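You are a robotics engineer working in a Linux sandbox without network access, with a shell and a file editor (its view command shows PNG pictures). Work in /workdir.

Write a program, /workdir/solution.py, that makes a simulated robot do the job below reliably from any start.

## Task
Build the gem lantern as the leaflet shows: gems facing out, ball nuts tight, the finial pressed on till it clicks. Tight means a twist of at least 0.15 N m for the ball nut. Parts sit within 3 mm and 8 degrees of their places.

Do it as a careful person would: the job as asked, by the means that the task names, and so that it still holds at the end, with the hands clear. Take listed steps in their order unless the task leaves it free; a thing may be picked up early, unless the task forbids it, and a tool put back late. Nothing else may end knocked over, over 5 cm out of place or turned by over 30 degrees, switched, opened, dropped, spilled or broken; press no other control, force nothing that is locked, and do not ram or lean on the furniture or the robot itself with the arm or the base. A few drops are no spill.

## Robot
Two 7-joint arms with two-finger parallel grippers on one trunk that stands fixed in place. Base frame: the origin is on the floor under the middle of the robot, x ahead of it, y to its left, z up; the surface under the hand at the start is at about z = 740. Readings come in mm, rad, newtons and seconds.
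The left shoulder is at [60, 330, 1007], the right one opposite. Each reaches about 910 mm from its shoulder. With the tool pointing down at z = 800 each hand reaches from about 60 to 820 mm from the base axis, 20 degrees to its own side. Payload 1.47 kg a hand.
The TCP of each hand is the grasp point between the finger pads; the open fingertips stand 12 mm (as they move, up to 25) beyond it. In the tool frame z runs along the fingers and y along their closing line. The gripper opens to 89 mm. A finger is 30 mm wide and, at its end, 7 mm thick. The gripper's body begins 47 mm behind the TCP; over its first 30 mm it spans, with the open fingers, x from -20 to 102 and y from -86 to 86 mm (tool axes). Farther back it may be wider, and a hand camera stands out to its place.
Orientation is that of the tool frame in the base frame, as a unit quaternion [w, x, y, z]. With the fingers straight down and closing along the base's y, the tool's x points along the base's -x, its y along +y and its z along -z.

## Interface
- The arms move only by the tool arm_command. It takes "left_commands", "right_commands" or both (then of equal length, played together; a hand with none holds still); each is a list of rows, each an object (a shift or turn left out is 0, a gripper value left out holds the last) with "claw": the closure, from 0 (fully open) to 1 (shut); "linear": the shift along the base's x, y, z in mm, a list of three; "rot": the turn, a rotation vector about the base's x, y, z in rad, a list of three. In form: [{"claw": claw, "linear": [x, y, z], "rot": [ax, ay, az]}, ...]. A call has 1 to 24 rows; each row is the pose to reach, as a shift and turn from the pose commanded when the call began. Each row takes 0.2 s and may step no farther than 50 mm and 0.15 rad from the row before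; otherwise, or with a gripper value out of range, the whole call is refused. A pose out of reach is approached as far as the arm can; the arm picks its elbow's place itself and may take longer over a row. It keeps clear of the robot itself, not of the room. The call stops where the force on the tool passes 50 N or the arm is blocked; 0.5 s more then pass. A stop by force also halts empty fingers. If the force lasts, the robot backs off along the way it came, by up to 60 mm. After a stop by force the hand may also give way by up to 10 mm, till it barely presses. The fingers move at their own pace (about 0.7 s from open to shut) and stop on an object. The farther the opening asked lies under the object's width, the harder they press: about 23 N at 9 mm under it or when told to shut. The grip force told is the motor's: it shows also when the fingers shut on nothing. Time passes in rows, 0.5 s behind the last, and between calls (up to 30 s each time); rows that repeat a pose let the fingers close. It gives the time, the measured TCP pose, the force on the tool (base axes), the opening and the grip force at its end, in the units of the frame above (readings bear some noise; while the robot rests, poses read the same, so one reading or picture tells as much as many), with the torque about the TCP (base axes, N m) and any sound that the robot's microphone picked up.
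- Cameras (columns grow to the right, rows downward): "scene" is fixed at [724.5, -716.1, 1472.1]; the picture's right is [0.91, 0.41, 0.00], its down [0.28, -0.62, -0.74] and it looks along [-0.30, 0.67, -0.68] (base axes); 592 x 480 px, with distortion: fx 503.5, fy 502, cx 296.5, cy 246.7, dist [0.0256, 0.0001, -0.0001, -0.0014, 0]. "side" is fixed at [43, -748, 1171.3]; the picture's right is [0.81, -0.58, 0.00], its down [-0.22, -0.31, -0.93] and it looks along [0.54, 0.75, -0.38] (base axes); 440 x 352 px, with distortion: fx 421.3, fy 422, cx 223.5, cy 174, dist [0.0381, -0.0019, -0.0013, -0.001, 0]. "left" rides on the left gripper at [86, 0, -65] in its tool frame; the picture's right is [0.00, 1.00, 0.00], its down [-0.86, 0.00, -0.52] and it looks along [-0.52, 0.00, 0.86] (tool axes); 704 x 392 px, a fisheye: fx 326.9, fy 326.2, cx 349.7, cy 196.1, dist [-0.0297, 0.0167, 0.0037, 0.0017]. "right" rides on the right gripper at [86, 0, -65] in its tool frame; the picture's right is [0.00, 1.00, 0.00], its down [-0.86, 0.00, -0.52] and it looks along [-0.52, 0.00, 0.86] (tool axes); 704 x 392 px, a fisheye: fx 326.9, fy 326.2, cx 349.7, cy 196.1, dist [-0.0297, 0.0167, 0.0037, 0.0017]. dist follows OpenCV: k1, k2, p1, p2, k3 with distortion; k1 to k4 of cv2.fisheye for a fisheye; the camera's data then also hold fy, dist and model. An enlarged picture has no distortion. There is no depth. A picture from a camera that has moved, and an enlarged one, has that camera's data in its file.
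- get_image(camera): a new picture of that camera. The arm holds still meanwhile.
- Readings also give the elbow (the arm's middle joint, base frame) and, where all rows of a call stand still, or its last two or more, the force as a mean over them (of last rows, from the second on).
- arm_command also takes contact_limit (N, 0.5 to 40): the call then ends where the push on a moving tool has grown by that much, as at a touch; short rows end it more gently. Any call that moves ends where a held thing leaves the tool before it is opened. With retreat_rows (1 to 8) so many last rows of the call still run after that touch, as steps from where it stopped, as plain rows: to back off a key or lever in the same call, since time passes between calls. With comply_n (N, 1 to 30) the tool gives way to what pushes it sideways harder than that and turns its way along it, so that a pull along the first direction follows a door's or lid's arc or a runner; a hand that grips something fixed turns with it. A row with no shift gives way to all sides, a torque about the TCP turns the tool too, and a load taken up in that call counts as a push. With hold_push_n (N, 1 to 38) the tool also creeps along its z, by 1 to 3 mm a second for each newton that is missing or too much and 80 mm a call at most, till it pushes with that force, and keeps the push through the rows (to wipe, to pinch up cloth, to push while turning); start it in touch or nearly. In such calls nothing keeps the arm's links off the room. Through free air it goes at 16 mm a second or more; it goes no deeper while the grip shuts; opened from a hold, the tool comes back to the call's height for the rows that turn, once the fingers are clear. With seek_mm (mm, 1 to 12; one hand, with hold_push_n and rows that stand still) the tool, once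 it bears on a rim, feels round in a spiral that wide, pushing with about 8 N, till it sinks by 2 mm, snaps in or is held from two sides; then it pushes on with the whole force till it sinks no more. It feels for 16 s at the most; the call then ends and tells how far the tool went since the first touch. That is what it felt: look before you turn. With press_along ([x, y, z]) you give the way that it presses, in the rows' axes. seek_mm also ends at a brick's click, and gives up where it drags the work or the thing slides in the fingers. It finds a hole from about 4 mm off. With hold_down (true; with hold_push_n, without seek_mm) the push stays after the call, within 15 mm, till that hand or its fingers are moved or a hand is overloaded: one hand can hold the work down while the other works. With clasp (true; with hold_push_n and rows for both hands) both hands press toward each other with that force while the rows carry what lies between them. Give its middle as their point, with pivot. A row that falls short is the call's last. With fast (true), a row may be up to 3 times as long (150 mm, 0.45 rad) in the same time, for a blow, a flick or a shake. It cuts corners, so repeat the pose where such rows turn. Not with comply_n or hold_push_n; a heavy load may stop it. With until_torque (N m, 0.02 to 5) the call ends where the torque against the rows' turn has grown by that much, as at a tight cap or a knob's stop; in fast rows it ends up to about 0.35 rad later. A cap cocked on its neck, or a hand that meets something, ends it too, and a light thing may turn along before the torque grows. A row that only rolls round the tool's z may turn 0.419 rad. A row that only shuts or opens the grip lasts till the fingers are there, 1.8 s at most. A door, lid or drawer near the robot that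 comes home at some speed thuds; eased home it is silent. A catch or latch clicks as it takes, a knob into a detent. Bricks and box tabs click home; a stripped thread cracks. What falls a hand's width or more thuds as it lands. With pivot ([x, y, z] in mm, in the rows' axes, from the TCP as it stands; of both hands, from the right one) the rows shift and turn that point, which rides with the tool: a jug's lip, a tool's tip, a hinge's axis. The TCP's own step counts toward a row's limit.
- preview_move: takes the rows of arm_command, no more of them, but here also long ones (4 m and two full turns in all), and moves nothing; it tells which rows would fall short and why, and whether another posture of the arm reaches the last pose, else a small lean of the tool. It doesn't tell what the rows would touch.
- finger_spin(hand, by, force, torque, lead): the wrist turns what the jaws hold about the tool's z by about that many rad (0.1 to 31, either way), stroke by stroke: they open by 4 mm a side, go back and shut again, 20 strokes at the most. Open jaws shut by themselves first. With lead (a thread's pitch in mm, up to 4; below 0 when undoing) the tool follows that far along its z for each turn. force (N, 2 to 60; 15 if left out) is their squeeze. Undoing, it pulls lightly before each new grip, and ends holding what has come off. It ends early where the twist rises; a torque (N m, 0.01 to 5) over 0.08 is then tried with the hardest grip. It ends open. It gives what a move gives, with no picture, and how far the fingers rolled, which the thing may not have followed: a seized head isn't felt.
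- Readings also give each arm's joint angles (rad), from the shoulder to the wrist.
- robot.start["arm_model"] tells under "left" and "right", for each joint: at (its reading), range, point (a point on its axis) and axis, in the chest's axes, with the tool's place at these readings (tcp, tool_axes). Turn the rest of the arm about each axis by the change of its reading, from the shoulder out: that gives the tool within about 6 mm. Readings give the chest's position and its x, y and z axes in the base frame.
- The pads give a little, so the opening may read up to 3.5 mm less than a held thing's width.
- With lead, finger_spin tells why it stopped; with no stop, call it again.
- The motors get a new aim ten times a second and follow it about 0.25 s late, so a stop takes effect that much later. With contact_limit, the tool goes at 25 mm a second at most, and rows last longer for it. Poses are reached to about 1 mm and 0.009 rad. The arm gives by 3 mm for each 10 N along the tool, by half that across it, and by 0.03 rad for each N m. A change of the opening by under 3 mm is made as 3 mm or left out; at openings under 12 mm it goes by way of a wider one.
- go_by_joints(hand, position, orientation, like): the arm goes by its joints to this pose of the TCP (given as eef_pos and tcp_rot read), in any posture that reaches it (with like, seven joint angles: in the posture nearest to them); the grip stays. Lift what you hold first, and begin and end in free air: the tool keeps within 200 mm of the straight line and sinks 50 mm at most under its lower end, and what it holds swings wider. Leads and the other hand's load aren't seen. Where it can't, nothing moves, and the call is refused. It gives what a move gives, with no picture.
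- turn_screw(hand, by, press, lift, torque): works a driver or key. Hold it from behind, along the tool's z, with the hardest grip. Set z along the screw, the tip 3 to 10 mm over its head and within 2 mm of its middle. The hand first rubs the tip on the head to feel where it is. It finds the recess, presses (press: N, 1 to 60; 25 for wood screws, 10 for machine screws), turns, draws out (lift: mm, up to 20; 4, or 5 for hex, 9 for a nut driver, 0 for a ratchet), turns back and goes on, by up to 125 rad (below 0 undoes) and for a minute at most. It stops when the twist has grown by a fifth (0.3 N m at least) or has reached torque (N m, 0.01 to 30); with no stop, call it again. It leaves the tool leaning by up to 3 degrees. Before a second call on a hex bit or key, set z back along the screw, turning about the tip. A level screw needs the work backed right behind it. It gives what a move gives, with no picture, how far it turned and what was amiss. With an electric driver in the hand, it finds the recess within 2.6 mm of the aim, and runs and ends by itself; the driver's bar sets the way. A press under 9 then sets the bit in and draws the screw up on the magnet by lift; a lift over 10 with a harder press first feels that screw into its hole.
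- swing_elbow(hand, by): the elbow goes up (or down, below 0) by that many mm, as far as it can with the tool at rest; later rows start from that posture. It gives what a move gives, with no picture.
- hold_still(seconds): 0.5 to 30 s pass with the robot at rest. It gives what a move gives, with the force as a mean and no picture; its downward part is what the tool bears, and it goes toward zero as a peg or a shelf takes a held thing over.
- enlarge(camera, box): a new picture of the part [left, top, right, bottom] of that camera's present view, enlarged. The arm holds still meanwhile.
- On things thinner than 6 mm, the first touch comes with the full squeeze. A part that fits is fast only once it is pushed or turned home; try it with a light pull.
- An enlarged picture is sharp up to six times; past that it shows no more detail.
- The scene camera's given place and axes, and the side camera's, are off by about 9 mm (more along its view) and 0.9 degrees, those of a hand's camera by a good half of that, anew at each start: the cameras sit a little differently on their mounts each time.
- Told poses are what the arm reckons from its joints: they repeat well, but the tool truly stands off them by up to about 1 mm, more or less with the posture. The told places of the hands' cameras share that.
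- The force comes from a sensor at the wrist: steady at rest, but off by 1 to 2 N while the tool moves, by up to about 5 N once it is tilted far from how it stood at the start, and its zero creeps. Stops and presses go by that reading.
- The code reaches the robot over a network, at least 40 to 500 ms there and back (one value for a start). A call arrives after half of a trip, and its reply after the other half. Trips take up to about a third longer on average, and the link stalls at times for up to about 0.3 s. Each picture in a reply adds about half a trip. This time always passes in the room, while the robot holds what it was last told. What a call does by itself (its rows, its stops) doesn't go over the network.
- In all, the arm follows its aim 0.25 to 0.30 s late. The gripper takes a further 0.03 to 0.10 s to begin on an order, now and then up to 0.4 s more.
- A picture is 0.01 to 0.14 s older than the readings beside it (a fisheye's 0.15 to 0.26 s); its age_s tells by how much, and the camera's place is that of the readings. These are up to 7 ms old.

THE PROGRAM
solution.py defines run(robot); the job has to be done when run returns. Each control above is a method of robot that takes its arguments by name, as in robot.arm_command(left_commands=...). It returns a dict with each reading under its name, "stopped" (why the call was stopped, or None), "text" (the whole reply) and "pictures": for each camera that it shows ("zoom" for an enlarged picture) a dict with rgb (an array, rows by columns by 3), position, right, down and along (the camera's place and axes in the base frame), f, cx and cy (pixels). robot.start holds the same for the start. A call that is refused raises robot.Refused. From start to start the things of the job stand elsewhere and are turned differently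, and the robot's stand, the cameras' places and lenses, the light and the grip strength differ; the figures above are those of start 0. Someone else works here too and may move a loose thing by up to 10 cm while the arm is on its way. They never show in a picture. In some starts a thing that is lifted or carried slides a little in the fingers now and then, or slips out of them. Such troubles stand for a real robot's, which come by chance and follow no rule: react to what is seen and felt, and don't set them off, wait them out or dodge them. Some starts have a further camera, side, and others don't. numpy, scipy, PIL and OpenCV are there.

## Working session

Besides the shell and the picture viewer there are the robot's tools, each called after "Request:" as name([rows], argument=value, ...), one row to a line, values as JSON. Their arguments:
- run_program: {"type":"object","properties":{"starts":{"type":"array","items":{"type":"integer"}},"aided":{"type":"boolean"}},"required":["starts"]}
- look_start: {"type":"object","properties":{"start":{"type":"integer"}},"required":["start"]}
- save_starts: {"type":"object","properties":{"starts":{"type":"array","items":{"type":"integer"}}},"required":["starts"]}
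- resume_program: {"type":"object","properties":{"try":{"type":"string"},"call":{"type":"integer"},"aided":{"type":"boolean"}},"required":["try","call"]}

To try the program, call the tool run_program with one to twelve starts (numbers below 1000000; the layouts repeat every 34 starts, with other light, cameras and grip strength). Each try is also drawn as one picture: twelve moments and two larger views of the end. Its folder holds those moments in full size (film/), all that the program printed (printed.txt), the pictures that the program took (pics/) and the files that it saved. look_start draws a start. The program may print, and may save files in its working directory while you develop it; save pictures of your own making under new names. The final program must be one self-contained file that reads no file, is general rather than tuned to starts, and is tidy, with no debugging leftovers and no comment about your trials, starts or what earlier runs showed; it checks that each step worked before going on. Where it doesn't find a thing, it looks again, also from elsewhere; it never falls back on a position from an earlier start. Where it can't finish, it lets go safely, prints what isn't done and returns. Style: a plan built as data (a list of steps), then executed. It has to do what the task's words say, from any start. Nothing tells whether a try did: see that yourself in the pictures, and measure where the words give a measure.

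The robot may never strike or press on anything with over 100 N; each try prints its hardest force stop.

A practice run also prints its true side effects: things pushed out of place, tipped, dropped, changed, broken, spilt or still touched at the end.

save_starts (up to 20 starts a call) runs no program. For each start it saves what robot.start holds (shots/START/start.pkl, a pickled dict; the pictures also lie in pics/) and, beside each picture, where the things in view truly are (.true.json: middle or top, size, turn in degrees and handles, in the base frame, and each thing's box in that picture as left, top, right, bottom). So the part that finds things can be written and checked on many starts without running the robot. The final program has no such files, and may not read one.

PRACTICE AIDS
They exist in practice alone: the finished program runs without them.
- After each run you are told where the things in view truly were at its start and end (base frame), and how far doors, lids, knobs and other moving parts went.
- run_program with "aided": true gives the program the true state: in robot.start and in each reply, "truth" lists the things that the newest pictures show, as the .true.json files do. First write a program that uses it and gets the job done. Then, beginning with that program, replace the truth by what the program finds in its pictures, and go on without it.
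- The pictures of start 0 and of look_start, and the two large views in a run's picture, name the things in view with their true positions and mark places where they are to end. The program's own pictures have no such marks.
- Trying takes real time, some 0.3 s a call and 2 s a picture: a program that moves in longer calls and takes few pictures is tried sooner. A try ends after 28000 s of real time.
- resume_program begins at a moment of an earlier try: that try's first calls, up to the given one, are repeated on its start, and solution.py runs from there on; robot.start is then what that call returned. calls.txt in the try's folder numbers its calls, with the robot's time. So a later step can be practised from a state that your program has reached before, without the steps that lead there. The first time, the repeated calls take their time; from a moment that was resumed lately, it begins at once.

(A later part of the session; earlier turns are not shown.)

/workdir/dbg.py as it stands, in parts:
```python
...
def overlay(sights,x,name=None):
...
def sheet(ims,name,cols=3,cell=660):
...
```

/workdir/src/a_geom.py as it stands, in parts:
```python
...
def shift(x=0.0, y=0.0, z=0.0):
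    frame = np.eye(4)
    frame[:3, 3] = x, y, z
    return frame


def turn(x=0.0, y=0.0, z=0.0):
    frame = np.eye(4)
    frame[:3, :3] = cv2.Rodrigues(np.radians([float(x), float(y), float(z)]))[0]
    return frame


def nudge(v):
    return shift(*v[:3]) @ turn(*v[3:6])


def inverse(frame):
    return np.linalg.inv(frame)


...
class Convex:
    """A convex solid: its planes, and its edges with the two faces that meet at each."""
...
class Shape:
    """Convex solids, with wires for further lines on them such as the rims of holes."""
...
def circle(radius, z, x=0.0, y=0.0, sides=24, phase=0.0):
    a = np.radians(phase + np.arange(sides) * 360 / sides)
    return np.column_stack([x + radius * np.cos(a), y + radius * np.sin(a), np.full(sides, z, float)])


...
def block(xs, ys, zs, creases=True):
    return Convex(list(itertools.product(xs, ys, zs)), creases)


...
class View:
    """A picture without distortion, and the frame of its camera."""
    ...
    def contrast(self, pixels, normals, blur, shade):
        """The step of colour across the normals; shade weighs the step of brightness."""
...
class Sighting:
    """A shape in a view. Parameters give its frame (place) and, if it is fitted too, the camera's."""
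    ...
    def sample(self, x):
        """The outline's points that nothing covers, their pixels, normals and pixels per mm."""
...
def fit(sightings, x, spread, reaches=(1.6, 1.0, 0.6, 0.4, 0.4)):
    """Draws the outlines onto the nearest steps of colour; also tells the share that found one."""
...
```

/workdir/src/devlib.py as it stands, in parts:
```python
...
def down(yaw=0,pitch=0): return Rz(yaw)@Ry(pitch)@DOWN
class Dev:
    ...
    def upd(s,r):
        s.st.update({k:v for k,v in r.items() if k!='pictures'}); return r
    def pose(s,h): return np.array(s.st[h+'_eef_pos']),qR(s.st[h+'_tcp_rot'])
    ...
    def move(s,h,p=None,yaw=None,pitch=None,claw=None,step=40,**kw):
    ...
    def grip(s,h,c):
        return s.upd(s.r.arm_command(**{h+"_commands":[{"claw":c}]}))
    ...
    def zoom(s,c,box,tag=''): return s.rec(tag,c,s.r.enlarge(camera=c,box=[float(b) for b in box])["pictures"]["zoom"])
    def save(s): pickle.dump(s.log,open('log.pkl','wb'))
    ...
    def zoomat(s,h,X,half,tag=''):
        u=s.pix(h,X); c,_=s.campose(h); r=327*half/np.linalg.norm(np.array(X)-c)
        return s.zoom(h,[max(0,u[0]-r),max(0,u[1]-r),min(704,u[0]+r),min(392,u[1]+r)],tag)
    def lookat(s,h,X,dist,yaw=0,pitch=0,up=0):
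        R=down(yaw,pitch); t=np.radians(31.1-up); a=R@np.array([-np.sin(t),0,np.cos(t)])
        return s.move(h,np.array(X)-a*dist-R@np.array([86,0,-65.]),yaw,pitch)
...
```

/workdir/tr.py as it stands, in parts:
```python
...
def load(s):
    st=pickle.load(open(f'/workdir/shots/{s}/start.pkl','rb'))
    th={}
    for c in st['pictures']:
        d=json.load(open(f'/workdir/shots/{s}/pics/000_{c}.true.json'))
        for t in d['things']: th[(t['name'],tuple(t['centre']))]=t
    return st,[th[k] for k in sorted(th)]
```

Request:
run_program(starts=[5,3,14], aided=true)

```text
start 5: the program ran to its end; ended at 126 s after 112 calls; force stops 0; side effects: none; picture: runs/007_start5/film.png
truly, at the start (base frame, mm): lantern base middle [422.0, 86.0, 804.0], turned -179.0 degrees; grooved post middle [507.0, 442.0, 802.0], turned -109.0 degrees; gem pane middle [427.0, 267.0, 793.0], turned -88.0 degrees; grooved post middle [556.0, 425.0, 802.0], turned -109.0 degrees; gem pane middle [475.0, 268.0, 793.0], turned -88.0 degrees; grooved post middle [605.0, 407.0, 802.0], turned -109.0 degrees; gem pane middle [571.0, 271.0, 793.0], turned -88.0 degrees; grooved post middle [654.0, 390.0, 802.0], turned -109.0 degrees; gem pane middle [523.0, 270.0, 793.0], turned -88.0 degrees; votive holder middle [621.0, 10.0, 756.0], turned -164.0 degrees; votive candle middle [583.0, -217.0, 779.0], turned 83.0 degrees; lantern top middle [434.0, -53.0, 749.0], turned 178.0 degrees; lantern dome middle [378.0, -349.0, 762.0], turned 43.0 degrees; ball nut middle [456.0, -245.0, 752.0], turned -122.0 degrees; ball nut middle [587.0, -86.0, 752.0], turned -152.0 degrees; ball nut middle [392.0, -188.0, 752.0], turned -160.0 degrees
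truly, at the end (base frame, mm): lantern base middle [422.0, 86.0, 804.0], turned -179.0 degrees; grooved post middle [507.0, 442.0, 802.0], turned -109.0 degrees; gem pane middle [427.0, 267.0, 793.0], turned -88.0 degrees; grooved post middle [556.0, 425.0, 802.0], turned -109.0 degrees; gem pane middle [475.0, 268.0, 793.0], turned -88.0 degrees; grooved post middle [605.0, 407.0, 802.0], turned -109.0 degrees; gem pane middle [571.0, 271.0, 793.0], turned -88.0 degrees; grooved post middle [654.0, 390.0, 802.0], turned -109.0 degrees; gem pane middle [523.0, 270.0, 793.0], turned -88.0 degrees; votive holder middle [621.0, 10.0, 756.0], turned -164.0 degrees; votive candle middle [583.0, -217.0, 779.0], turned 83.0 degrees; lantern top middle [434.0, -53.0, 749.0], turned 178.0 degrees; lantern dome middle [378.0, -349.0, 762.0], turned 43.0 degrees; ball nut middle [456.0, -245.0, 752.0], turned -122.0 degrees; ball nut middle [587.0, -86.0, 752.0], turned -152.0 degrees; ball nut middle [392.0, -188.0, 752.0], turned -160.0 degrees
[434. -53. 744.] 178.0
[0, 0, -20] [-1.  -0.2 -0.3] [-0.8 -0.2  0. ]
[0, 0, 0] [-0.8 -0.2  0. ] [-0.8 -0.2  0. ]
[0, 0, -20] [-0.6  0.5 -0.4] [-0.5  0.4  0.1]
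[1, 0, 0] [-0.2 -0.3  0.1] [-0.3 -0.3  0. ]
[1, 0, 0] [0.2 0.3 0. ] [ 0.1  0.3 -0.1]
[1, 0, 0] [-0.1  0.3  0.2] [-0.1  0.2  0.1]
[-1, 0, 0] [-0.3  0.1  0. ] [-0.2  0.2  0. ]
[-1, 0, 0] [-0.3  0.  -0.2] [-0.2  0.  -0.1]
[-1, 0, 0] [-0.6  0.5 -0.2] [-0.5  0.4 -0.1]
[0, 1, 0] [-0.5  0.6 -0.2] [-0.5  0.5 -0.1]
[0, 1, 0] [-0.5 -0.5 -0.1] [-0.5 -0.5 -0.1]
[0, -1, 0] [-0.5  0.5 -0.1] [-0.5  0.5 -0.1]
[0, -1, 0] [-0.5  0.4  0.1] [-0.5  0.5  0.1]
[0, 0, -10] [-0.2  0.5  0. ] [-0.3  0.6  0.2]
[0, 0, 10] [-0.5  0.5 -0.2] [-0.6  0.4 -0.5]
[0, 0, -10] [-0.1  0.4  0. ] [-0.1  0.3  0.1]

start 3: the program ran to its end; ended at 144 s after 112 calls; force stops 0; side effects: none; picture: runs/007_start3/film.png
truly, at the start (base frame, mm): lantern base middle [623.0, 103.0, 804.0], turned 175.0 degrees; grooved post middle [437.0, 366.0, 802.0], turned -80.0 degrees; gem pane middle [557.0, 246.0, 793.0], turned -92.0 degrees; grooved post middle [488.0, 375.0, 802.0], turned -80.0 degrees; gem pane middle [605.0, 245.0, 793.0], turned -92.0 degrees; grooved post middle [539.0, 384.0, 802.0], turned -80.0 degrees; gem pane middle [701.0, 242.0, 793.0], turned -92.0 degrees; grooved post middle [591.0, 393.0, 802.0], turned -80.0 degrees; gem pane middle [653.0, 243.0, 793.0], turned -92.0 degrees; votive holder middle [390.0, -127.0, 756.0], turned 144.0 degrees; votive candle middle [501.0, 57.0, 779.0], turned -45.0 degrees; lantern top middle [517.0, -81.0, 749.0], turned 27.0 degrees; lantern dome middle [770.0, -182.0, 762.0], turned 11.0 degrees; ball nut middle [397.0, -309.0, 752.0], turned 28.0 degrees; ball nut middle [642.0, -171.0, 752.0], turned -82.0 degrees; ball nut middle [484.0, -201.0, 752.0], turned 40.0 degrees
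truly, at the end (base frame, mm): lantern base middle [623.0, 103.0, 804.0], turned 175.0 degrees; grooved post middle [437.0, 366.0, 802.0], turned -80.0 degrees; gem pane middle [557.0, 246.0, 793.0], turned -92.0 degrees; grooved post middle [488.0, 375.0, 802.0], turned -80.0 degrees; gem pane middle [605.0, 245.0, 793.0], turned -92.0 degrees; grooved post middle [539.0, 384.0, 802.0], turned -80.0 degrees; gem pane middle [701.0, 242.0, 793.0], turned -92.0 degrees; grooved post middle [591.0, 393.0, 802.0], turned -80.0 degrees; gem pane middle [653.0, 243.0, 793.0], turned -92.0 degrees; votive holder middle [390.0, -127.0, 756.0], turned 144.0 degrees; votive candle middle [501.0, 57.0, 779.0], turned -45.0 degrees; lantern top middle [517.0, -81.0, 749.0], turned 27.0 degrees; lantern dome middle [770.0, -182.0, 762.0], turned 11.0 degrees; ball nut middle [397.0, -309.0, 752.0], turned 28.0 degrees; ball nut middle [642.0, -171.0, 752.0], turned -82.0 degrees; ball nut middle [484.0, -201.0, 752.0], turned 40.0 degrees
[517. -81. 744.] 27.0
short left [614.31971475 -11.         929.54227686] [609.2 -15.7 932.7] (np.float64(179.74667002793058), np.float64(-12.85794211123857)) ['right_elbow: [-119.0, -419.0, 1226.9]', "left joints allow a turn about the tool's z of: [3.491, -2.618]", 'chest position: [-0.0, 0.1, 1007.0]', 'chest axes: [[1.0, 0.0001, 0.0], [-0.0001, 1.0, 0.0], [0.0, 0.0, 1.0]]']
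short left [ 517.         -159.98684327  952.81153097] [ 490.7 -138.3  953.9] (np.float64(275.5836495949676), np.float64(15.928320436139034)) ['right_elbow: [-119.0, -419.0, 1226.9]', "left joints allow a turn about the tool's z of: [5.585, -0.698]", 'chest position: [-0.0, 0.1, 1007.0]', 'chest axes: [[1.0, 0.0, 0.0], [0.0, 1.0, 0.0], [0.0, 0.0, 1.0]]']

start 14: the program ran to its end; ended at 146 s after 112 calls; force stops 0; side effects: none; picture: runs/007_start14/film.png
truly, at the start (base frame, mm): lantern base middle [502.0, 159.0, 804.0], turned 91.0 degrees; grooved post middle [481.0, 462.0, 802.0], turned -94.0 degrees; gem pane middle [449.0, 346.0, 793.0], turned -93.0 degrees; grooved post middle [532.0, 459.0, 802.0], turned -94.0 degrees; gem pane middle [497.0, 343.0, 793.0], turned -93.0 degrees; grooved post middle [584.0, 455.0, 802.0], turned -94.0 degrees; gem pane middle [593.0, 339.0, 793.0], turned -93.0 degrees; grooved post middle [636.0, 452.0, 802.0], turned -94.0 degrees; gem pane middle [545.0, 341.0, 793.0], turned -93.0 degrees; votive holder middle [374.0, 27.0, 756.0], turned 7.0 degrees; votive candle middle [499.0, -211.0, 779.0], turned 40.0 degrees; lantern top middle [497.0, -50.0, 749.0], turned -140.0 degrees; lantern dome middle [586.0, -234.0, 762.0], turned 165.0 degrees; ball nut middle [475.0, -312.0, 752.0], turned -67.0 degrees; ball nut middle [431.0, -276.0, 752.0], turned 175.0 degrees; ball nut middle [597.0, -307.0, 752.0], turned 172.0 degrees
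truly, at the end (base frame, mm): lantern base middle [502.0, 159.0, 804.0], turned 91.0 degrees; grooved post middle [481.0, 462.0, 802.0], turned -94.0 degrees; gem pane middle [449.0, 346.0, 793.0], turned -93.0 degrees; grooved post middle [532.0, 459.0, 802.0], turned -94.0 degrees; gem pane middle [497.0, 343.0, 793.0], turned -93.0 degrees; grooved post middle [584.0, 455.0, 802.0], turned -94.0 degrees; gem pane middle [593.0, 339.0, 793.0], turned -93.0 degrees; grooved post middle [636.0, 452.0, 802.0], turned -94.0 degrees; gem pane middle [545.0, 341.0, 793.0], turned -93.0 degrees; votive holder middle [374.0, 27.0, 756.0], turned 7.0 degrees; votive candle middle [499.0, -211.0, 779.0], turned 40.0 degrees; lantern top middle [497.0, -50.0, 749.0], turned -140.0 degrees; lantern dome middle [586.0, -234.0, 762.0], turned 165.0 degrees; ball nut middle [475.0, -312.0, 752.0], turned -67.0 degrees; ball nut middle [431.0, -276.0, 752.0], turned 175.0 degrees; ball nut middle [597.0, -307.0, 752.0], turned 172.0 degrees
[497. -50. 744.] -140.0
short left [ 497.         -128.98684327  952.81153097] [ 492.6 -124.9  952. ] (np.float64(270.9201230549557), np.float64(19.471853439617878)) ['right_elbow: [-82.0, -261.0, 1260.2]', "left joints allow a turn about the tool's z of: [5.411, -0.698]", 'chest position: [-0.0, 0.1, 1006.9]', 'chest axes: [[1.0, 0.0, 0.0], [0.0, 1.0, 0.0], [0.0, 0.0, 1.0]]']
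```

```bash
cd /workdir
cat > tmp/c4.py <<'E'
import sys; sys.path[:0]=['/workdir','/workdir/src']
from a_geom import *; import a_geom
from dbg import *
import pickle
np.set_printoptions(precision=2,suppress=True,linewidth=160)
TOP=Shape([block([-57,57],[-57,57],[0,4])],[circle(3.3,4,a,b,12) for a in(-44,44) for b in(-44,44)])
M={}
for po in (0,0.5):
 a_geom.PIXEL_ORIGIN=po
 for s in (5,3,14):
  L=pickle.load(open(f'runs/007_start{s}/log.pkl','rb'))
  t=[t for t in L[0]['th'] if t['name']=='lantern top'][0]
  for hand in('left','right'):
    S=[Sighting(v,TOP,lambda x:shift(*x[6:9])@turn(z=x[9]),camera=lambda x,v=v:v.told@nudge(x),shade=0.5) for v in [View(e['pic']) for e in L if e['hand']==hand and e['tag']=='top']]
    x=np.array([0,0,0,0,0,0,*t['centre'][:2],740,t['yaw']])
    x,sh=fit(S,x,[5,5,5,1,1,1,5,5,5,5],reaches=(8,8,6,5,4,3,2,2,1.5,1,1,.6,.4,.4))
    r=np.array([fit([q],x,[1e-4]*6+[5]*4)[0][6:]-x[6:] for q in S])
    print(po,s,hand,x,round(sh,2),t['centre'],'rms',r.std(0)); M[s,hand]=x
pickle.dump(M,open('tmp/M7.pkl','wb'))
sheet([e['pic']['rgb'][...,::-1] for e in L if e['tag']=='fing'][:3],'tmp/a.png')
E
python3 tmp/c4.py
```

```text
0 5 left [ -2.07  -1.7    2.89   0.14   0.08   0.27 434.28 -52.03 741.   177.49] 0.88 [434.0, -53.0, 749.0] rms [0.27 0.29 0.38 0.05]
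0 5 right [  0.33   3.34  -6.13  -0.13   0.45   0.08 433.75 -52.78 741.24 177.54] 0.96 [434.0, -53.0, 749.0] rms [0.11 0.11 0.23 0.02]
0 3 left [ -0.65  -3.25   4.02   0.06  -0.42  -0.63 517.08 -81.37 739.54  26.63] 0.91 [517.0, -81.0, 749.0] rms [0.21 0.28 0.31 0.05]
0 3 right [ -3.34  -2.9    7.59  -0.18  -0.01   0.38 516.43 -81.06 741.09  26.75] 0.97 [517.0, -81.0, 749.0] rms [0.11 0.07 0.26 0.02]
0 14 left [  -5.99   -0.61   -1.43    0.21   -0.1     0.1   497.87  -49.18  740.63 -139.81] 0.98 [497.0, -50.0, 749.0] rms [0.11 0.08 0.31 0.02]
0 14 right [   1.09   -0.02   -1.42    0.18    0.09   -0.14  497.63  -49.41  740.81 -139.9 ] 0.96 [497.0, -50.0, 749.0] rms [0.12 0.12 0.29 0.02]
0.5 5 left [ -2.22  -1.83   2.91   0.14   0.08   0.27 434.28 -52.03 741.01 177.49] 0.88 [434.0, -53.0, 749.0] rms [0.27 0.29 0.38 0.05]
0.5 5 right [  0.17   3.2   -6.12  -0.13   0.45   0.08 433.75 -52.78 741.25 177.55] 0.96 [434.0, -53.0, 749.0] rms [0.11 0.11 0.23 0.02]
0.5 3 left [ -0.8   -3.39   4.01   0.06  -0.42  -0.63 517.08 -81.37 739.56  26.63] 0.91 [517.0, -81.0, 749.0] rms [0.22 0.29 0.31 0.05]
0.5 3 right [ -3.49  -3.03   7.6   -0.18  -0.01   0.38 516.43 -81.05 741.09  26.75] 0.97 [517.0, -81.0, 749.0] rms [0.11 0.07 0.26 0.02]
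0.5 14 left [  -6.13   -0.74   -1.43    0.21   -0.1     0.1   497.87  -49.18  740.64 -139.81] 0.98 [497.0, -50.0, 749.0] rms [0.11 0.08 0.31 0.02]
0.5 14 right [   0.94   -0.14   -1.41    0.18    0.1    -0.14  497.63  -49.41  740.81 -139.9 ] 0.96 [497.0, -50.0, 749.0] rms [0.12 0.12 0.29 0.02]
```

View /workdir/tmp/a.png

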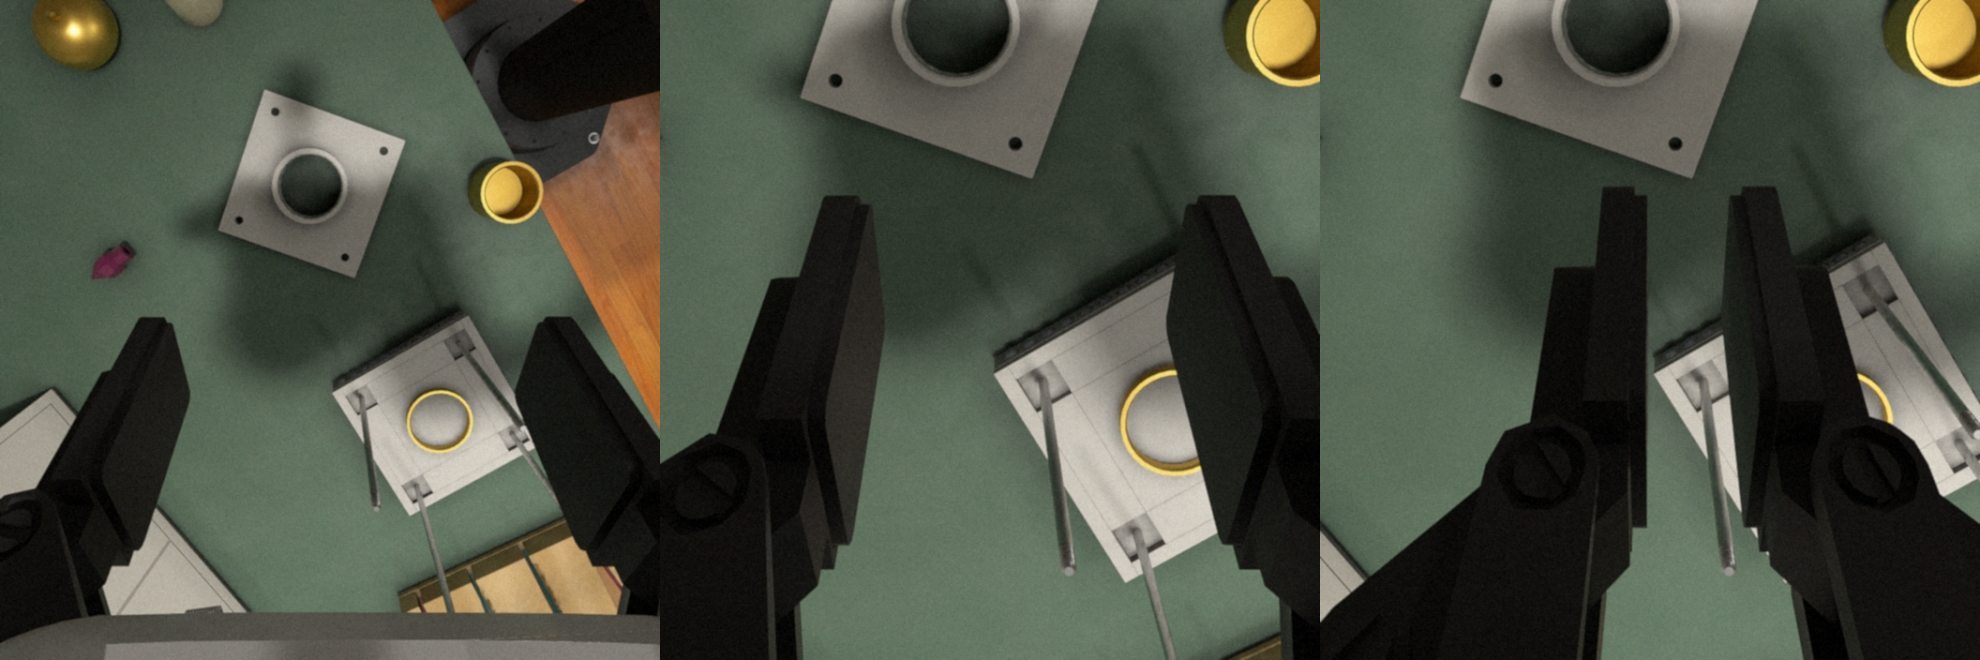

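```bash
cd /workdir; cat > tmp/c5.py <<'E'
import sys; sys.path[:0]=['/workdir','/workdir/src','/workdir/tmp']
from a_geom import *; import a_geom
from dbg import *
import pickle
np.set_printoptions(precision=2,suppress=True,linewidth=160)
M=pickle.load(open('tmp/M7.pkl','rb'))
def tool(st,h):
    q=st[h+'_tcp_rot']; T=shift(*st[h+'_eef_pos']); T[:3,:3]=Rotation.from_quat([*q[1:],q[0]]).as_matrix(); return T
def tip(w): return np.sqrt(55**2-(w/2-9.035)**2)-30.04
def fingers(w,d):
    t=tip(w); S=[]
    for s in(-1,1):
        y=lambda a,b:[s*(w/2+a),s*(w/2+b)]
        def rb(hx,ys,z0,z1,c): return Convex([(x,yy,z) for yy in ys for x,z in((-hx,z0),(hx,z0),(-hx,z1-c),(hx,z1-c),(-hx+c,z1),(hx-c,z1))],False)
        S+=[rb(d[0],y(d[1],2.5),t-36,t+d[2],d[3]),rb(d[4],y(d[9],d[5]),t-36,t+d[6],d[10]),block([-d[7],d[7]],y(5,d[8]),[t-36,t-d[11]],False)]
    return Shape(S)
D=[]
for s in (5,3,14):
  L=pickle.load(open(f'runs/007_start{s}/log.pkl','rb'))
  for e in L:
    if e['tag']=='fing':
        h=e['hand']; v=View(e['pic'],nudge(M[s,h][:6])); D.append((s,h,v,tool(e['st'],h),e['st'][h+'_gripper_width']))
N=[inverse(T)@v.told for s,h,v,T,w in D]; print(np.round(np.mean(N,0),4),np.std(N,0).max())
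nom=np.mean(N,0)
d=np.array([14,0,-1,1,15,7,0,8,12,2,1,18.])
def mk(d,X):
    return [Sighting(v,fingers(w,d),lambda x:np.eye(4),camera=lambda x,m=X[s,h]:nom@nudge(m+x),shade=1,count=500) for s,h,v,T,w in D]
def score(S,blur):
    t=0;n=0
    for s in S:
        _,p,nr,_=s.sample(np.zeros(6)); c=s.view.contrast(p[None],nr[None],blur,s.shade); t+=(c/(c+1)).sum(); n+=len(p)
    return t/n
X={k:v[:6].copy() for k,v in M.items()}
for it,(st,blur) in enumerate(((.5,4.),(.5,2.5),(.25,2.5),(.12,1.2),(.12,1.2))):
    best=score(mk(d,X),blur)
    for i in range(len(d)):
        for sg in(1,-1):
            for _ in range(4):
                e=d.copy(); e[i]+=sg*st
                try: s=score(mk(e,X),blur)
                except Exception: break
                if s>best: best,d=s,e
                else: break
    print(d,best)
    if it>=1:
        S=mk(d,{k:v[:6] for k,v in M.items()}); dx={}
        for k in X: dx[k]=fit([q for q,e in zip(S,D) if e[:2]==k],np.zeros(6),[2,2,2,1e-3,1e-3,1e-3])[0]
        m=np.mean(list(dx.values()),0); X={k:M[k][:6]+dx[k]-m for k in X}
S=mk(d,{k:v[:6] for k,v in M.items()})
for k in X:
    Q=[q for q,e in zip(S,D) if e[:2]==k]
    print(k,*fit(Q,np.zeros(6),[2,2,2,1e-3,1e-3,1e-3]),*fit(Q,np.zeros(6),[3,3,3,1,1,1],reaches=(1.6,1,.6,.4,.4,.3,.3)))
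print([e[4] for e in D])
sheet(overlay(mk(d,X)[12:15],np.zeros(6)),'tmp/a.png')
E
time python3 tmp/c5.py
```

```text
[[  0.    -0.86  -0.52  86.22]
 [  1.     0.     0.     0.12]
 [  0.    -0.52   0.86 -64.36]
 [  0.     0.     0.     1.  ]] 0.3066565243785893
[14.   0.5 -1.   1.  15.5  7.5 -0.5  8.5 13.5  2.   1.  18. ] 0.34304718421645225
[14.5  0.  -1.5  1.  15.5  7.5 -0.5  8.5 13.5  2.   1.  18. ] 0.3129805864048039
[14.5   0.   -1.5   1.   15.25  7.5   0.    8.5  13.75  2.    1.   18.  ] 0.35268976608211594
[14.5   0.   -1.26  1.   15.25  7.5   0.    8.38 13.87  1.88  1.12 18.  ] 0.31506812412287327
[14.5   0.12 -1.14  1.   15.25  7.5   0.    8.38 13.87  1.88  1.12 18.  ] 0.32387576410974883
(5, 'left') [ 0.78 -0.02 -0.11  0.   -0.   -0.  ] 0.8613636363636363 [ 0.47  0.45 -0.32  0.26  0.05 -0.26] 0.8407281001137656
(5, 'right') [-0.14 -0.68 -0.07 -0.   -0.   -0.  ] 0.829004329004329 [-0.14 -0.87  0.02 -0.1  -0.01 -0.03] 0.8147345612134345
(3, 'left') [ 0.49  0.59 -0.13  0.   -0.    0.  ] 0.8167239404352806 [ 0.82  1.19 -0.44  0.36 -0.23 -0.09] 0.8144329896907216
(3, 'right') [ 0.23 -0.37 -0.06  0.   -0.    0.  ] 0.7956469165659008 [ 0.36 -0.03 -0.25  0.2  -0.05  0.05] 0.784503631961259
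(14, 'left') [ 0.07 -0.09  0.06  0.    0.    0.  ] 0.8536866359447005 [ 0.16  0.45 -0.24  0.29 -0.01  0.09] 0.8388952819332566
(14, 'right') [-0.05 -0.44  0.03  0.    0.    0.  ] 0.8371837183718371 [ 0.07 -0.13 -0.12  0.17 -0.04  0.06] 0.8107810781078107
[88.8, 48.7, 12.7, 88.8, 48.7, 12.7, 88.7, 48.7, 12.7, 88.7, 48.7, 12.7, 88.8, 48.8, 12.8, 88.8, 48.8, 12.8]
real	0m25.582s
user	0m25.098s
sys	0m0.624s
```

View /workdir/tmp/a.png

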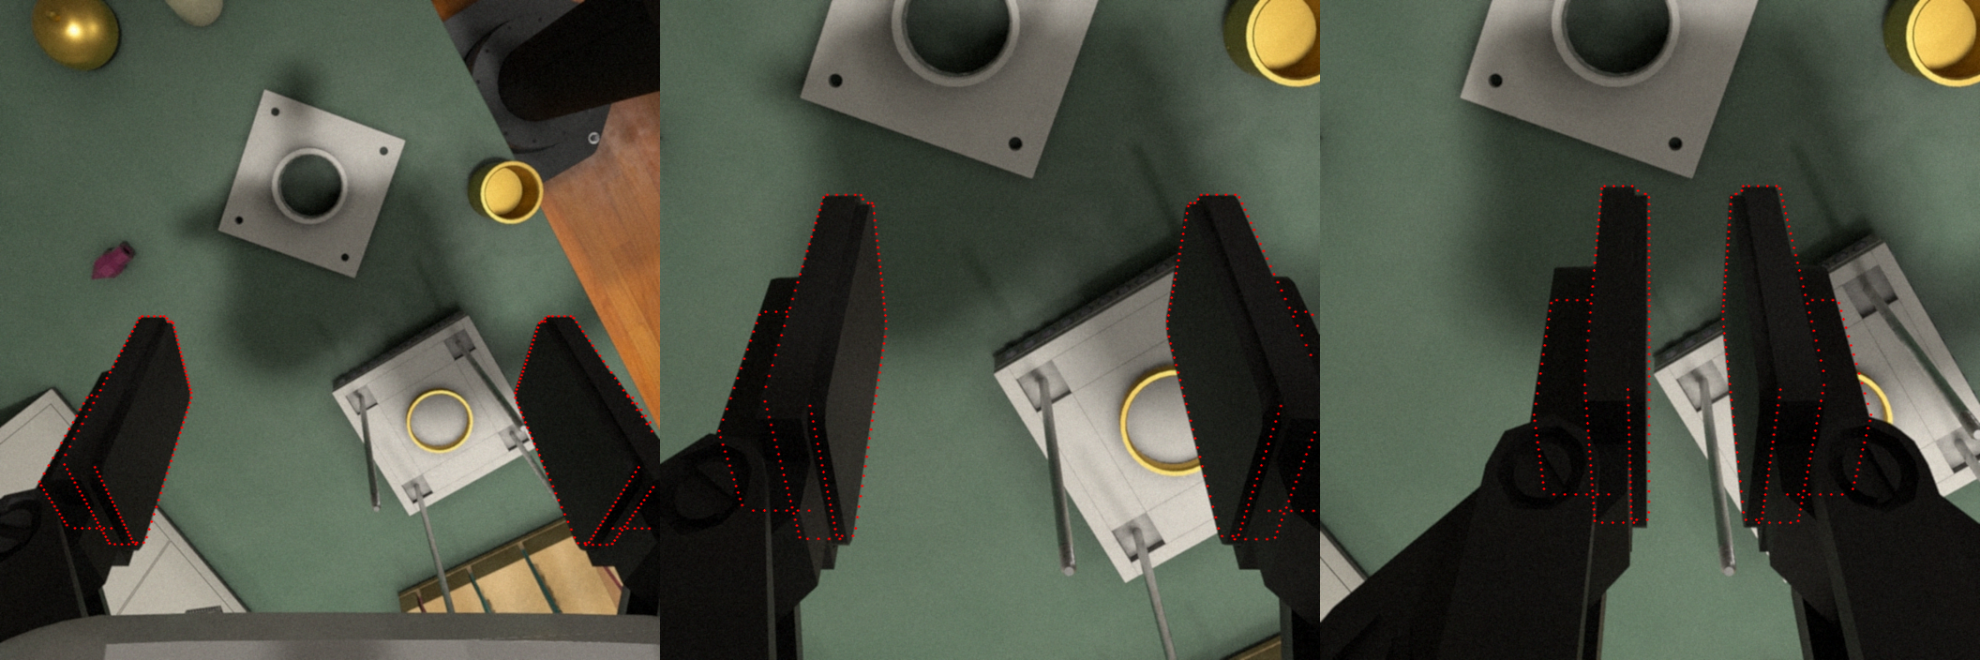

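```bash
cd /workdir; cat > tmp/c6.py <<'E'
import sys; sys.path[:0]=['/workdir','/workdir/src','/workdir/tmp']
from a_geom import *
import pickle
np.set_printoptions(precision=2,suppress=True,linewidth=160)
def tool(st,h):
    q=st[h+'_tcp_rot']; T=shift(*st[h+'_eef_pos']); T[:3,:3]=Rotation.from_quat([*q[1:],q[0]]).as_matrix(); return T
for s in (5,3,14):
  L=pickle.load(open(f'runs/007_start{s}/log.pkl','rb'))
  for h in('left','right'):
    N=np.array([inverse(tool(e['st'],h))@View(e['pic']).told for e in L if e['hand']==h])
    r=np.degrees([Rotation.from_matrix(N[0,:3,:3].T@n[:3,:3]).as_rotvec() for n in N])
    print(s,h,N[:,:3,3].mean(0),N[:,:3,3].std(0),r.std(0),np.degrees(np.arcsin(N[:,0,2].mean())), N[:,:3,0].mean(0)*57.3)
    if s==5 and h=='left': print(N[:,:3,3].T)
for s in range(8):
    st=pickle.load(open(f'shots/{s}/start.pkl','rb'))
    print([ (inverse(tool(st,h))@View(st['pictures'][h]).told)[:3,3] for h in('left','right')])
E
python3 tmp/c6.py
```

```text
5 left [ 86.13   0.04 -64.29] [0.38 0.44 0.23] [0.07 0.05 0.03] -31.15666694650007 [ 0.1  57.3   0.04]
[[ 86.21  85.57  85.93  85.79  86.31  86.78  86.8   86.51  85.91  85.89  85.89  85.89]
 [  0.5   -0.03  -0.66  -0.5   -0.2   -0.55   0.07   0.01   0.1    0.59   0.59   0.59]
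 [-64.21 -64.   -64.03 -64.74 -63.9  -64.21 -64.3  -64.38 -64.49 -64.41 -64.41 -64.41]]
5 right [ 86.4   -0.02 -64.46] [0.29 0.4  0.19] [0.03 0.03 0.03] -31.125751696663585 [ 0.08 57.3   0.04]
3 left [ 86.23   0.16 -64.3 ] [0.29 0.35 0.15] [0.08 0.06 0.05] -31.127494516974792 [ 0.03 57.3   0.  ]
3 right [ 86.26   0.05 -64.45] [0.19 0.27 0.16] [0.05 0.07 0.04] -31.150386102314673 [ 0.02 57.3   0.04]
14 left [ 86.26  -0.09 -64.35] [0.41 0.41 0.17] [0.08 0.08 0.05] -31.15177450824804 [ 0.01 57.3   0.02]
14 right [ 86.32   0.11 -64.46] [0.2  0.24 0.14] [0.09 0.07 0.03] -31.141108295706296 [ 0.04 57.3   0.  ]
[array([ 86.4 ,   0.67, -64.4 ]), array([ 86.17,   0.23, -64.77])]
[array([ 86.13,   0.5 , -64.23]), array([ 86.2,   0. , -64.3])]
[array([ 86.6,   0.7, -64.2]), array([ 85.8,   0.3, -64.3])]
[array([ 86.74,  -0.42, -64.35]), array([ 86.5,   0.1, -64.6])]
[array([ 86.53,   0.91, -64.32]), array([ 86.3,   0. , -64.4])]
[array([ 86.87,   0.33, -64.07]), array([ 85.9,   0.1, -64.5])]
[array([ 86.5,   0.3, -63.6]), array([ 86. ,  -0.2, -64.7])]
[array([ 86.67,   0.7 , -63.97]), array([ 86.6 ,   0.23, -64.2 ])]
```

```bash
cd /workdir; cat > src/e5.py <<'E'
def run(robot):
    d=Dev(robot); h='left'
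    T=np.array([497,-50,744.])
    d.move('right',[300,-450,1050],-40)
    d.lookat(h,T,230,100,0,10)
    cmd=np.zeros(3)
    for v,n in [([0,0,0],1),([0,0,-20],4),([0,0,20],4)]+[([.4,0,0],1)]*5+[([-.4,0,0],1)]*4+[([0,.4,0],1)]*5+[([0,-.4,0],1)]*4+[([0,0,-10],4),([0,0,10],4),([0,0,-10],4),([20,0,0],2),([-20,0,0],2),([0,20,0],2),([0,-20,0],2),([0,40,40],2),([0,-40,-40],2)]:
        d.upd(robot.arm_command(left_commands=[{'linear':(np.array(v)*(i+1)/n).tolist()} for i in range(n)])); cmd=cmd+v
        d.upd(robot.hold_still(seconds=0.5)); d.zoomat(h,T,85,'top'); d.log[-1]['cmd']=cmd
    d.save()
E
cat src/devlib.py src/e5.py > solution.py
```

```text
(no output)
```

Request:
run_program(starts=[14])

```text
start 14: the program ran to its end; ended at 83 s after 92 calls; force stops 0; side effects: none; picture: runs/008_start14/film.png
truly, at the start (base frame, mm): lantern base middle [502.0, 159.0, 804.0], turned 91.0 degrees; grooved post middle [481.0, 462.0, 802.0], turned -94.0 degrees; gem pane middle [449.0, 346.0, 793.0], turned -93.0 degrees; grooved post middle [532.0, 459.0, 802.0], turned -94.0 degrees; gem pane middle [497.0, 343.0, 793.0], turned -93.0 degrees; grooved post middle [584.0, 455.0, 802.0], turned -94.0 degrees; gem pane middle [593.0, 339.0, 793.0], turned -93.0 degrees; grooved post middle [636.0, 452.0, 802.0], turned -94.0 degrees; gem pane middle [545.0, 341.0, 793.0], turned -93.0 degrees; votive holder middle [374.0, 27.0, 756.0], turned 7.0 degrees; votive candle middle [499.0, -211.0, 779.0], turned 40.0 degrees; lantern top middle [497.0, -50.0, 749.0], turned -140.0 degrees; lantern dome middle [586.0, -234.0, 762.0], turned 165.0 degrees; ball nut middle [475.0, -312.0, 752.0], turned -67.0 degrees; ball nut middle [431.0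, -276.0, 752.0], turned 175.0 degrees; ball nut middle [597.0, -307.0, 752.0], turned 172.0 degrees
truly, at the end (base frame, mm): lantern base middle [502.0, 159.0, 804.0], turned 91.0 degrees; grooved post middle [481.0, 462.0, 802.0], turned -94.0 degrees; gem pane middle [449.0, 346.0, 793.0], turned -93.0 degrees; grooved post middle [532.0, 459.0, 802.0], turned -94.0 degrees; gem pane middle [497.0, 343.0, 793.0], turned -93.0 degrees; grooved post middle [584.0, 455.0, 802.0], turned -94.0 degrees; gem pane middle [593.0, 339.0, 793.0], turned -93.0 degrees; grooved post middle [636.0, 452.0, 802.0], turned -94.0 degrees; gem pane middle [545.0, 341.0, 793.0], turned -93.0 degrees; votive holder middle [374.0, 27.0, 756.0], turned 7.0 degrees; votive candle middle [499.0, -211.0, 779.0], turned 40.0 degrees; lantern top middle [497.0, -50.0, 749.0], turned -140.0 degrees; lantern dome middle [586.0, -234.0, 762.0], turned 165.0 degrees; ball nut middle [475.0, -312.0, 752.0], turned -67.0 degrees; ball nut middle [431.0, -276.0, 752.0], turned 175.0 degrees; ball nut middle [597.0, -307.0, 752.0], turned 172.0 degrees
```

```bash
cd /workdir; cat > tmp/c7.py <<'E'
import sys; sys.path[:0]=['/workdir','/workdir/src','/workdir/tmp']
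from a_geom import *
import pickle,glob
np.set_printoptions(precision=2,suppress=True,linewidth=160,formatter={'float':lambda v:f'{v:5.2f}'})
M=pickle.load(open('tmp/M7.pkl','rb'))[14,'left']
TOP=Shape([block([-57,57],[-57,57],[-1,4])],[circle(3.3,4,a,b,12) for a in(-44,44) for b in(-44,44)])
def tool(st,h):
    q=st[h+'_tcp_rot']; T=shift(*st[h+'_eef_pos']); T[:3,:3]=Rotation.from_quat([*q[1:],q[0]]).as_matrix(); return T
L=pickle.load(open(sorted(glob.glob('runs/*_start14/log.pkl'))[-1],'rb'))
R=[]
for e in L:
    v=View(e['pic'],nudge(M[:6])); x,sh=fit([Sighting(v,TOP,lambda x:shift(*x[:3])@turn(z=x[3]),shade=.5)],M[6:],[5]*4,reaches=(2,1,.6,.4,.4))
    tc=(v.told@shift(0,*(np.array([-86.25,64.4])@np.array([[-.856,-.517],[-.517,.856]]))))[:3,3]
    R.append(np.r_[e['cmd'],tc-e['cmd'],np.array(e['st']['left_eef_pos'])-e['cmd'],x[:3]])
R=np.array(R); R[:,3:9]-=np.tile(R[:,3:6].mean(0),2); R[:,9:]-=R[:,9:].mean(0)
print('cmd | camera-cmd | eef-cmd | fitted top'); print(R); print(R.std(0))
E
python3 tmp/c7.py
```

```text
cmd | camera-cmd | eef-cmd | fitted top
[[ 0.00  0.00  0.00  0.19  0.19  0.09 -0.41  0.03  0.09  0.16  0.03  0.10]
 [ 0.00  0.00 -20.00  0.40 -0.50 -0.21 -0.31 -0.37 -0.11  0.24 -0.25  0.04]
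 [ 0.00  0.00  0.00 -0.34 -0.09  0.22 -0.71 -0.17  0.19 -0.18 -0.13  0.13]
 [ 0.40  0.00  0.00  0.36 -0.30  0.11 -0.11 -0.27  0.39 -0.04 -0.04 -0.02]
 [ 0.80  0.00  0.00 -0.03 -0.20  0.01 -0.51 -0.37  0.39 -0.04  0.03 -0.10]
 [ 1.20  0.00  0.00 -0.44 -0.20  0.10 -0.91 -0.37  0.39 -0.05  0.03 -0.03]
 [ 1.60  0.00  0.00  0.05 -0.31 -0.20 -0.31 -0.67  0.19 -0.10  0.20 -0.31]
 [ 2.00  0.00  0.00 -0.16  0.39  0.10 -0.51  0.43  0.19 -0.16 -0.05  0.01]
 [ 1.60  0.00  0.00  0.25  0.39  0.10 -0.11  0.43  0.19 -0.16 -0.04 -0.01]
 [ 1.20  0.00  0.00 -0.42 -0.09  0.11 -0.81 -0.37  0.19  0.04  0.18  0.06]
 [ 0.80  0.00  0.00 -0.02 -0.09  0.11 -0.41 -0.37  0.19  0.03  0.17  0.04]
 [ 0.40  0.00  0.00  0.37 -0.10  0.11 -0.01 -0.27  0.19  0.01  0.15  0.02]
 [ 0.40  0.40  0.00  0.38 -0.49  0.11 -0.01 -0.67  0.19  0.03  0.16  0.03]
 [ 0.40  0.80  0.00  0.75 -0.11  0.20  0.19 -0.17  0.29  0.05 -0.07  0.16]
 [ 0.40  1.20  0.00 -0.13  0.10  0.21 -0.91 -0.17  0.19  0.18  0.28  0.18]
 [ 0.40  1.60  0.00 -0.25  0.50  0.01 -0.61  0.33 -0.11 -0.25  0.12 -0.04]
 [ 0.40  2.00  0.00 -0.25  0.09  0.00 -0.61 -0.07 -0.01 -0.26  0.12 -0.07]
 [ 0.40  1.60  0.00 -0.25  0.49  0.00 -0.61  0.33 -0.01 -0.28  0.12 -0.07]
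 [ 0.40  1.20  0.00 -0.31 -0.11  0.09 -0.91 -0.17  0.29  0.00 -0.01  0.01]
 [ 0.40  0.80  0.00 -0.32  0.29  0.09 -0.91  0.23  0.19 -0.02  0.01  0.07]
 [ 0.40  0.40  0.00 -0.32  0.69  0.09 -0.91  0.73  0.19 -0.01  0.01  0.05]
 [ 0.40  0.40 -10.00  0.16 -0.21  0.20 -0.41 -0.07  0.29  0.06 -0.22 -0.01]
 [ 0.40  0.40  0.00 -0.13  0.02  0.13 -0.81  0.13  0.29 -0.10 -0.10  0.05]
 [ 0.40  0.40 -10.00  0.16 -0.31  0.10 -0.41 -0.37  0.29  0.01 -0.07  0.07]
 [20.40  0.40 -10.00  0.03  0.19 -0.69 -0.51  0.33 -0.41 -0.03 -0.11 -0.23]
 [ 0.40  0.40 -10.00  0.29 -0.20 -0.40 -0.51 -0.07 -0.21  0.34 -0.12 -0.00]
 [ 0.40 20.40 -10.00  0.24 -0.12 -0.01 -0.31 -0.07  0.09  0.06 -0.13 -0.05]
 [ 0.40  0.40 -10.00 -0.13 -0.20 -0.09 -0.71 -0.27  0.09  0.04 -0.06  0.01]
 [ 0.40 40.40 30.00 -0.12  0.41 -0.38 -0.61  0.43 -0.31  0.15  0.06 -0.16]
 [ 0.40  0.40 -10.00 -0.02 -0.11 -0.30 -0.41  0.03 -0.11  0.29 -0.25  0.06]]
[ 3.59  7.92  7.92  0.29  0.30  0.21  0.29  0.34  0.20  0.15  0.13  0.10]
```

```bash
cd /workdir; cat > tmp/c8.py <<'E'
import sys; sys.path[:0]=['/workdir','/workdir/src']
from a_geom import *; import a_geom
import pickle
np.set_printoptions(precision=2,suppress=True,linewidth=160)
TOP=Shape([block([-57,57],[-57,57],[0,5])],[circle(3.3,5,a,b,12) for a in(-44,44) for b in(-44,44)])
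def tool(st,h):
    q=st[h+'_tcp_rot']; T=shift(*st[h+'_eef_pos']); T[:3,:3]=Rotation.from_quat([*q[1:],q[0]]).as_matrix(); return T
NOM=shift(86.27,0,-64.38)@turn(y=-31.14)@turn(z=90)
def tip(w): return np.sqrt(55**2-(w/2-9.035)**2)-30.04
def fingers(w):
    t=tip(w); S=[]
    for s in(-1,1):
        y=lambda a,b:[s*(w/2+a),s*(w/2+b)]
        def rb(hx,ys,z0,z1,c): return Convex([(x,yy,z) for yy in ys for x,z in((-hx,z0),(hx,z0),(-hx,z1-c),(hx,z1-c),(-hx+c,z1),(hx-c,z1))],False)
        S+=[rb(14.5,y(.1,2.5),t-36,t-1.15,1),rb(15.25,y(1.9,7.5),t-36,t,1.1),block([-8.4,8.4],y(5,13.9),[t-36,t-12],False)]
    return Shape(S)
if __name__=='__main__':
 for mode in ('cam','eef'):
  for s in (5,3,14):
   L=pickle.load(open(f'runs/007_start{s}/log.pkl','rb'))
   t=[t for t in L[0]['th'] if t['name']=='lantern top'][0]
   for hand in('left','right'):
    S=[]
    for e in L:
        if e['hand']==hand and e['tag']=='top':
            v=View(e['pic']); T=v.told if mode=='cam' else tool(e['st'],hand)@NOM
            S.append(Sighting(v,TOP,lambda x:shift(*x[6:9])@turn(z=x[9]),camera=lambda x,T=T:T@nudge(x),shade=0.5))
    x=np.array([0,0,0,0,0,0,*t['centre'][:2],740,t['yaw']])
    x,sh=fit(S,x,[5,5,5,1,1,1,5,5,5,5],reaches=(8,8,6,5,4,3,2,2,1.5,1,1,.6,.4,.4))
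    r=np.array([fit([q],x,[1e-4]*6+[5]*4)[0][6:]-x[6:] for q in S])
    F=[Sighting(View(e['pic']),fingers(e['st'][hand+'_gripper_width']),lambda x:np.eye(4),camera=lambda x:NOM@nudge(x),shade=1) for e in L if e['hand']==hand and e['tag']=='fing']
    y,_=fit(F,x[:6],[3,3,3,1e-3,1e-3,1e-3]); z,_=fit(F,x[:6],[3,3,3,1,1,1],reaches=(1.6,1,.6,.4,.4,.3))
    print(mode,s,hand,x,round(sh,2),'rms',r.std(0)[:3],'fing',(y-x[:6])[:3],(z-x[:6])[3:])
E
python3 tmp/c8.py
```

```text
cam 5 left [ -2.03  -1.94   2.9    0.12   0.04   0.28 434.29 -52.01 740.02 177.47] 0.89 rms [0.25 0.3  0.38] fing [ 0.84  0.09 -0.07] [ 0.25  0.1  -0.35]
cam 5 right [  0.29   3.19  -6.11  -0.13   0.43   0.08 433.74 -52.79 740.21 177.54] 0.97 rms [0.1  0.1  0.25] fing [-0.04 -0.58 -0.05] [-0.07 -0.01 -0.09]
cam 3 left [ -0.84  -3.46   3.93   0.04  -0.41  -0.63 517.08 -81.37 738.65  26.64] 0.9 rms [0.21 0.29 0.32] fing [ 0.69  0.75 -0.17] [ 0.39 -0.12 -0.08]
cam 3 right [ -3.44  -3.12   7.55  -0.2   -0.02   0.37 516.42 -81.07 740.13  26.75] 0.96 rms [0.1  0.12 0.29] fing [ 0.36 -0.24  0.01] [ 0.21 -0.07  0.02]
cam 14 left [  -6.16   -0.72   -1.46    0.21   -0.09    0.1   497.88  -49.18  739.68 -139.8 ] 0.97 rms [0.12 0.1  0.3 ] fing [ 0.26 -0.04  0.09] [0.25 0.06 0.02]
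cam 14 right [   0.98   -0.2    -1.44    0.17    0.09   -0.14  497.63  -49.41  739.83 -139.9 ] 0.98 rms [0.13 0.12 0.31] fing [ 0.1  -0.34  0.11] [ 0.14 -0.01 -0.  ]
eef 5 left [ -2.16  -2.36   2.93   0.05   0.16   0.07 434.45 -52.91 740.09 177.6 ] 0.89 rms [0.23 0.25 0.32] fing [ 0.57  0.4  -0.01] [ 0.3  -0.04 -0.14]
eef 5 right [  0.14   3.09  -6.4   -0.17   0.47   0.01 433.64 -53.33 740.59 177.54] 0.96 rms [0.11 0.08 0.2 ] fing [-0.02 -0.55  0.25] [-0.03 -0.04 -0.02]
eef 3 left [ -0.94  -3.61   3.93   0.01  -0.37  -0.64 517.84 -81.27 739.07  26.61] 0.89 rms [0.23 0.25 0.44] fing [ 0.69  0.75 -0.  ] [ 0.36 -0.25 -0.19]
eef 3 right [ -2.88  -3.42   7.14  -0.29  -0.11   0.43 517.01 -81.35 740.13  26.66] 0.96 rms [0.12 0.16 0.24] fing [ 0.02 -0.05  0.42] [ 0.2   0.   -0.03]
eef 14 left [  -5.2     0.07   -1.9     0.3    -0.22   -0.05  496.84  -49.51  740.27 -139.72] 0.97 rms [0.09 0.16 0.28] fing [-0.53 -0.58  0.2 ] [0.24 0.04 0.21]
eef 14 right [   0.86   -0.31   -1.68    0.14    0.16   -0.28  496.96  -49.47  739.97 -139.77] 0.93 rms [0.18 0.16 0.19] fing [-0.04 -0.26  0.35] [ 0.14 -0.09  0.14]
```

```bash
cd /workdir
cat > src/e6.py <<'E'
def run(robot):
    d=Dev(robot)
    d.log.append(dict(tag='truth',hand='',th=robot.start['truth']))
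    d.move('right',[330,-420,1050],-60)
    for h,sg,spots in (('left',1,((480,420),(700,400),(680,130),(430,130))),('right',-1,((430,-90),(680,-110),(700,-380),(450,-400)))):
        for i,(x,y) in enumerate(spots):
            R=down(sg*180,15)
            d.move(h,np.array([x,y,1120.])-R@[86,0,-65],sg*180,15); d.upd(robot.hold_still(seconds=0.5))
            d.zoom(h,[120,20,584,260],'survey')
            if i==1:
                for w in (0.8,0):
                    d.grip(h,w); d.zoomat(h,d.pose(h)[0]+d.pose(h)[1][:,2]*8,65 if w==0 else 42,'fing')
        d.move(h,[300,430*sg,1050],sg*120,0)
    d.save()
E
cat src/devlib.py src/e6.py > solution.py
```

```text
(no output)
```

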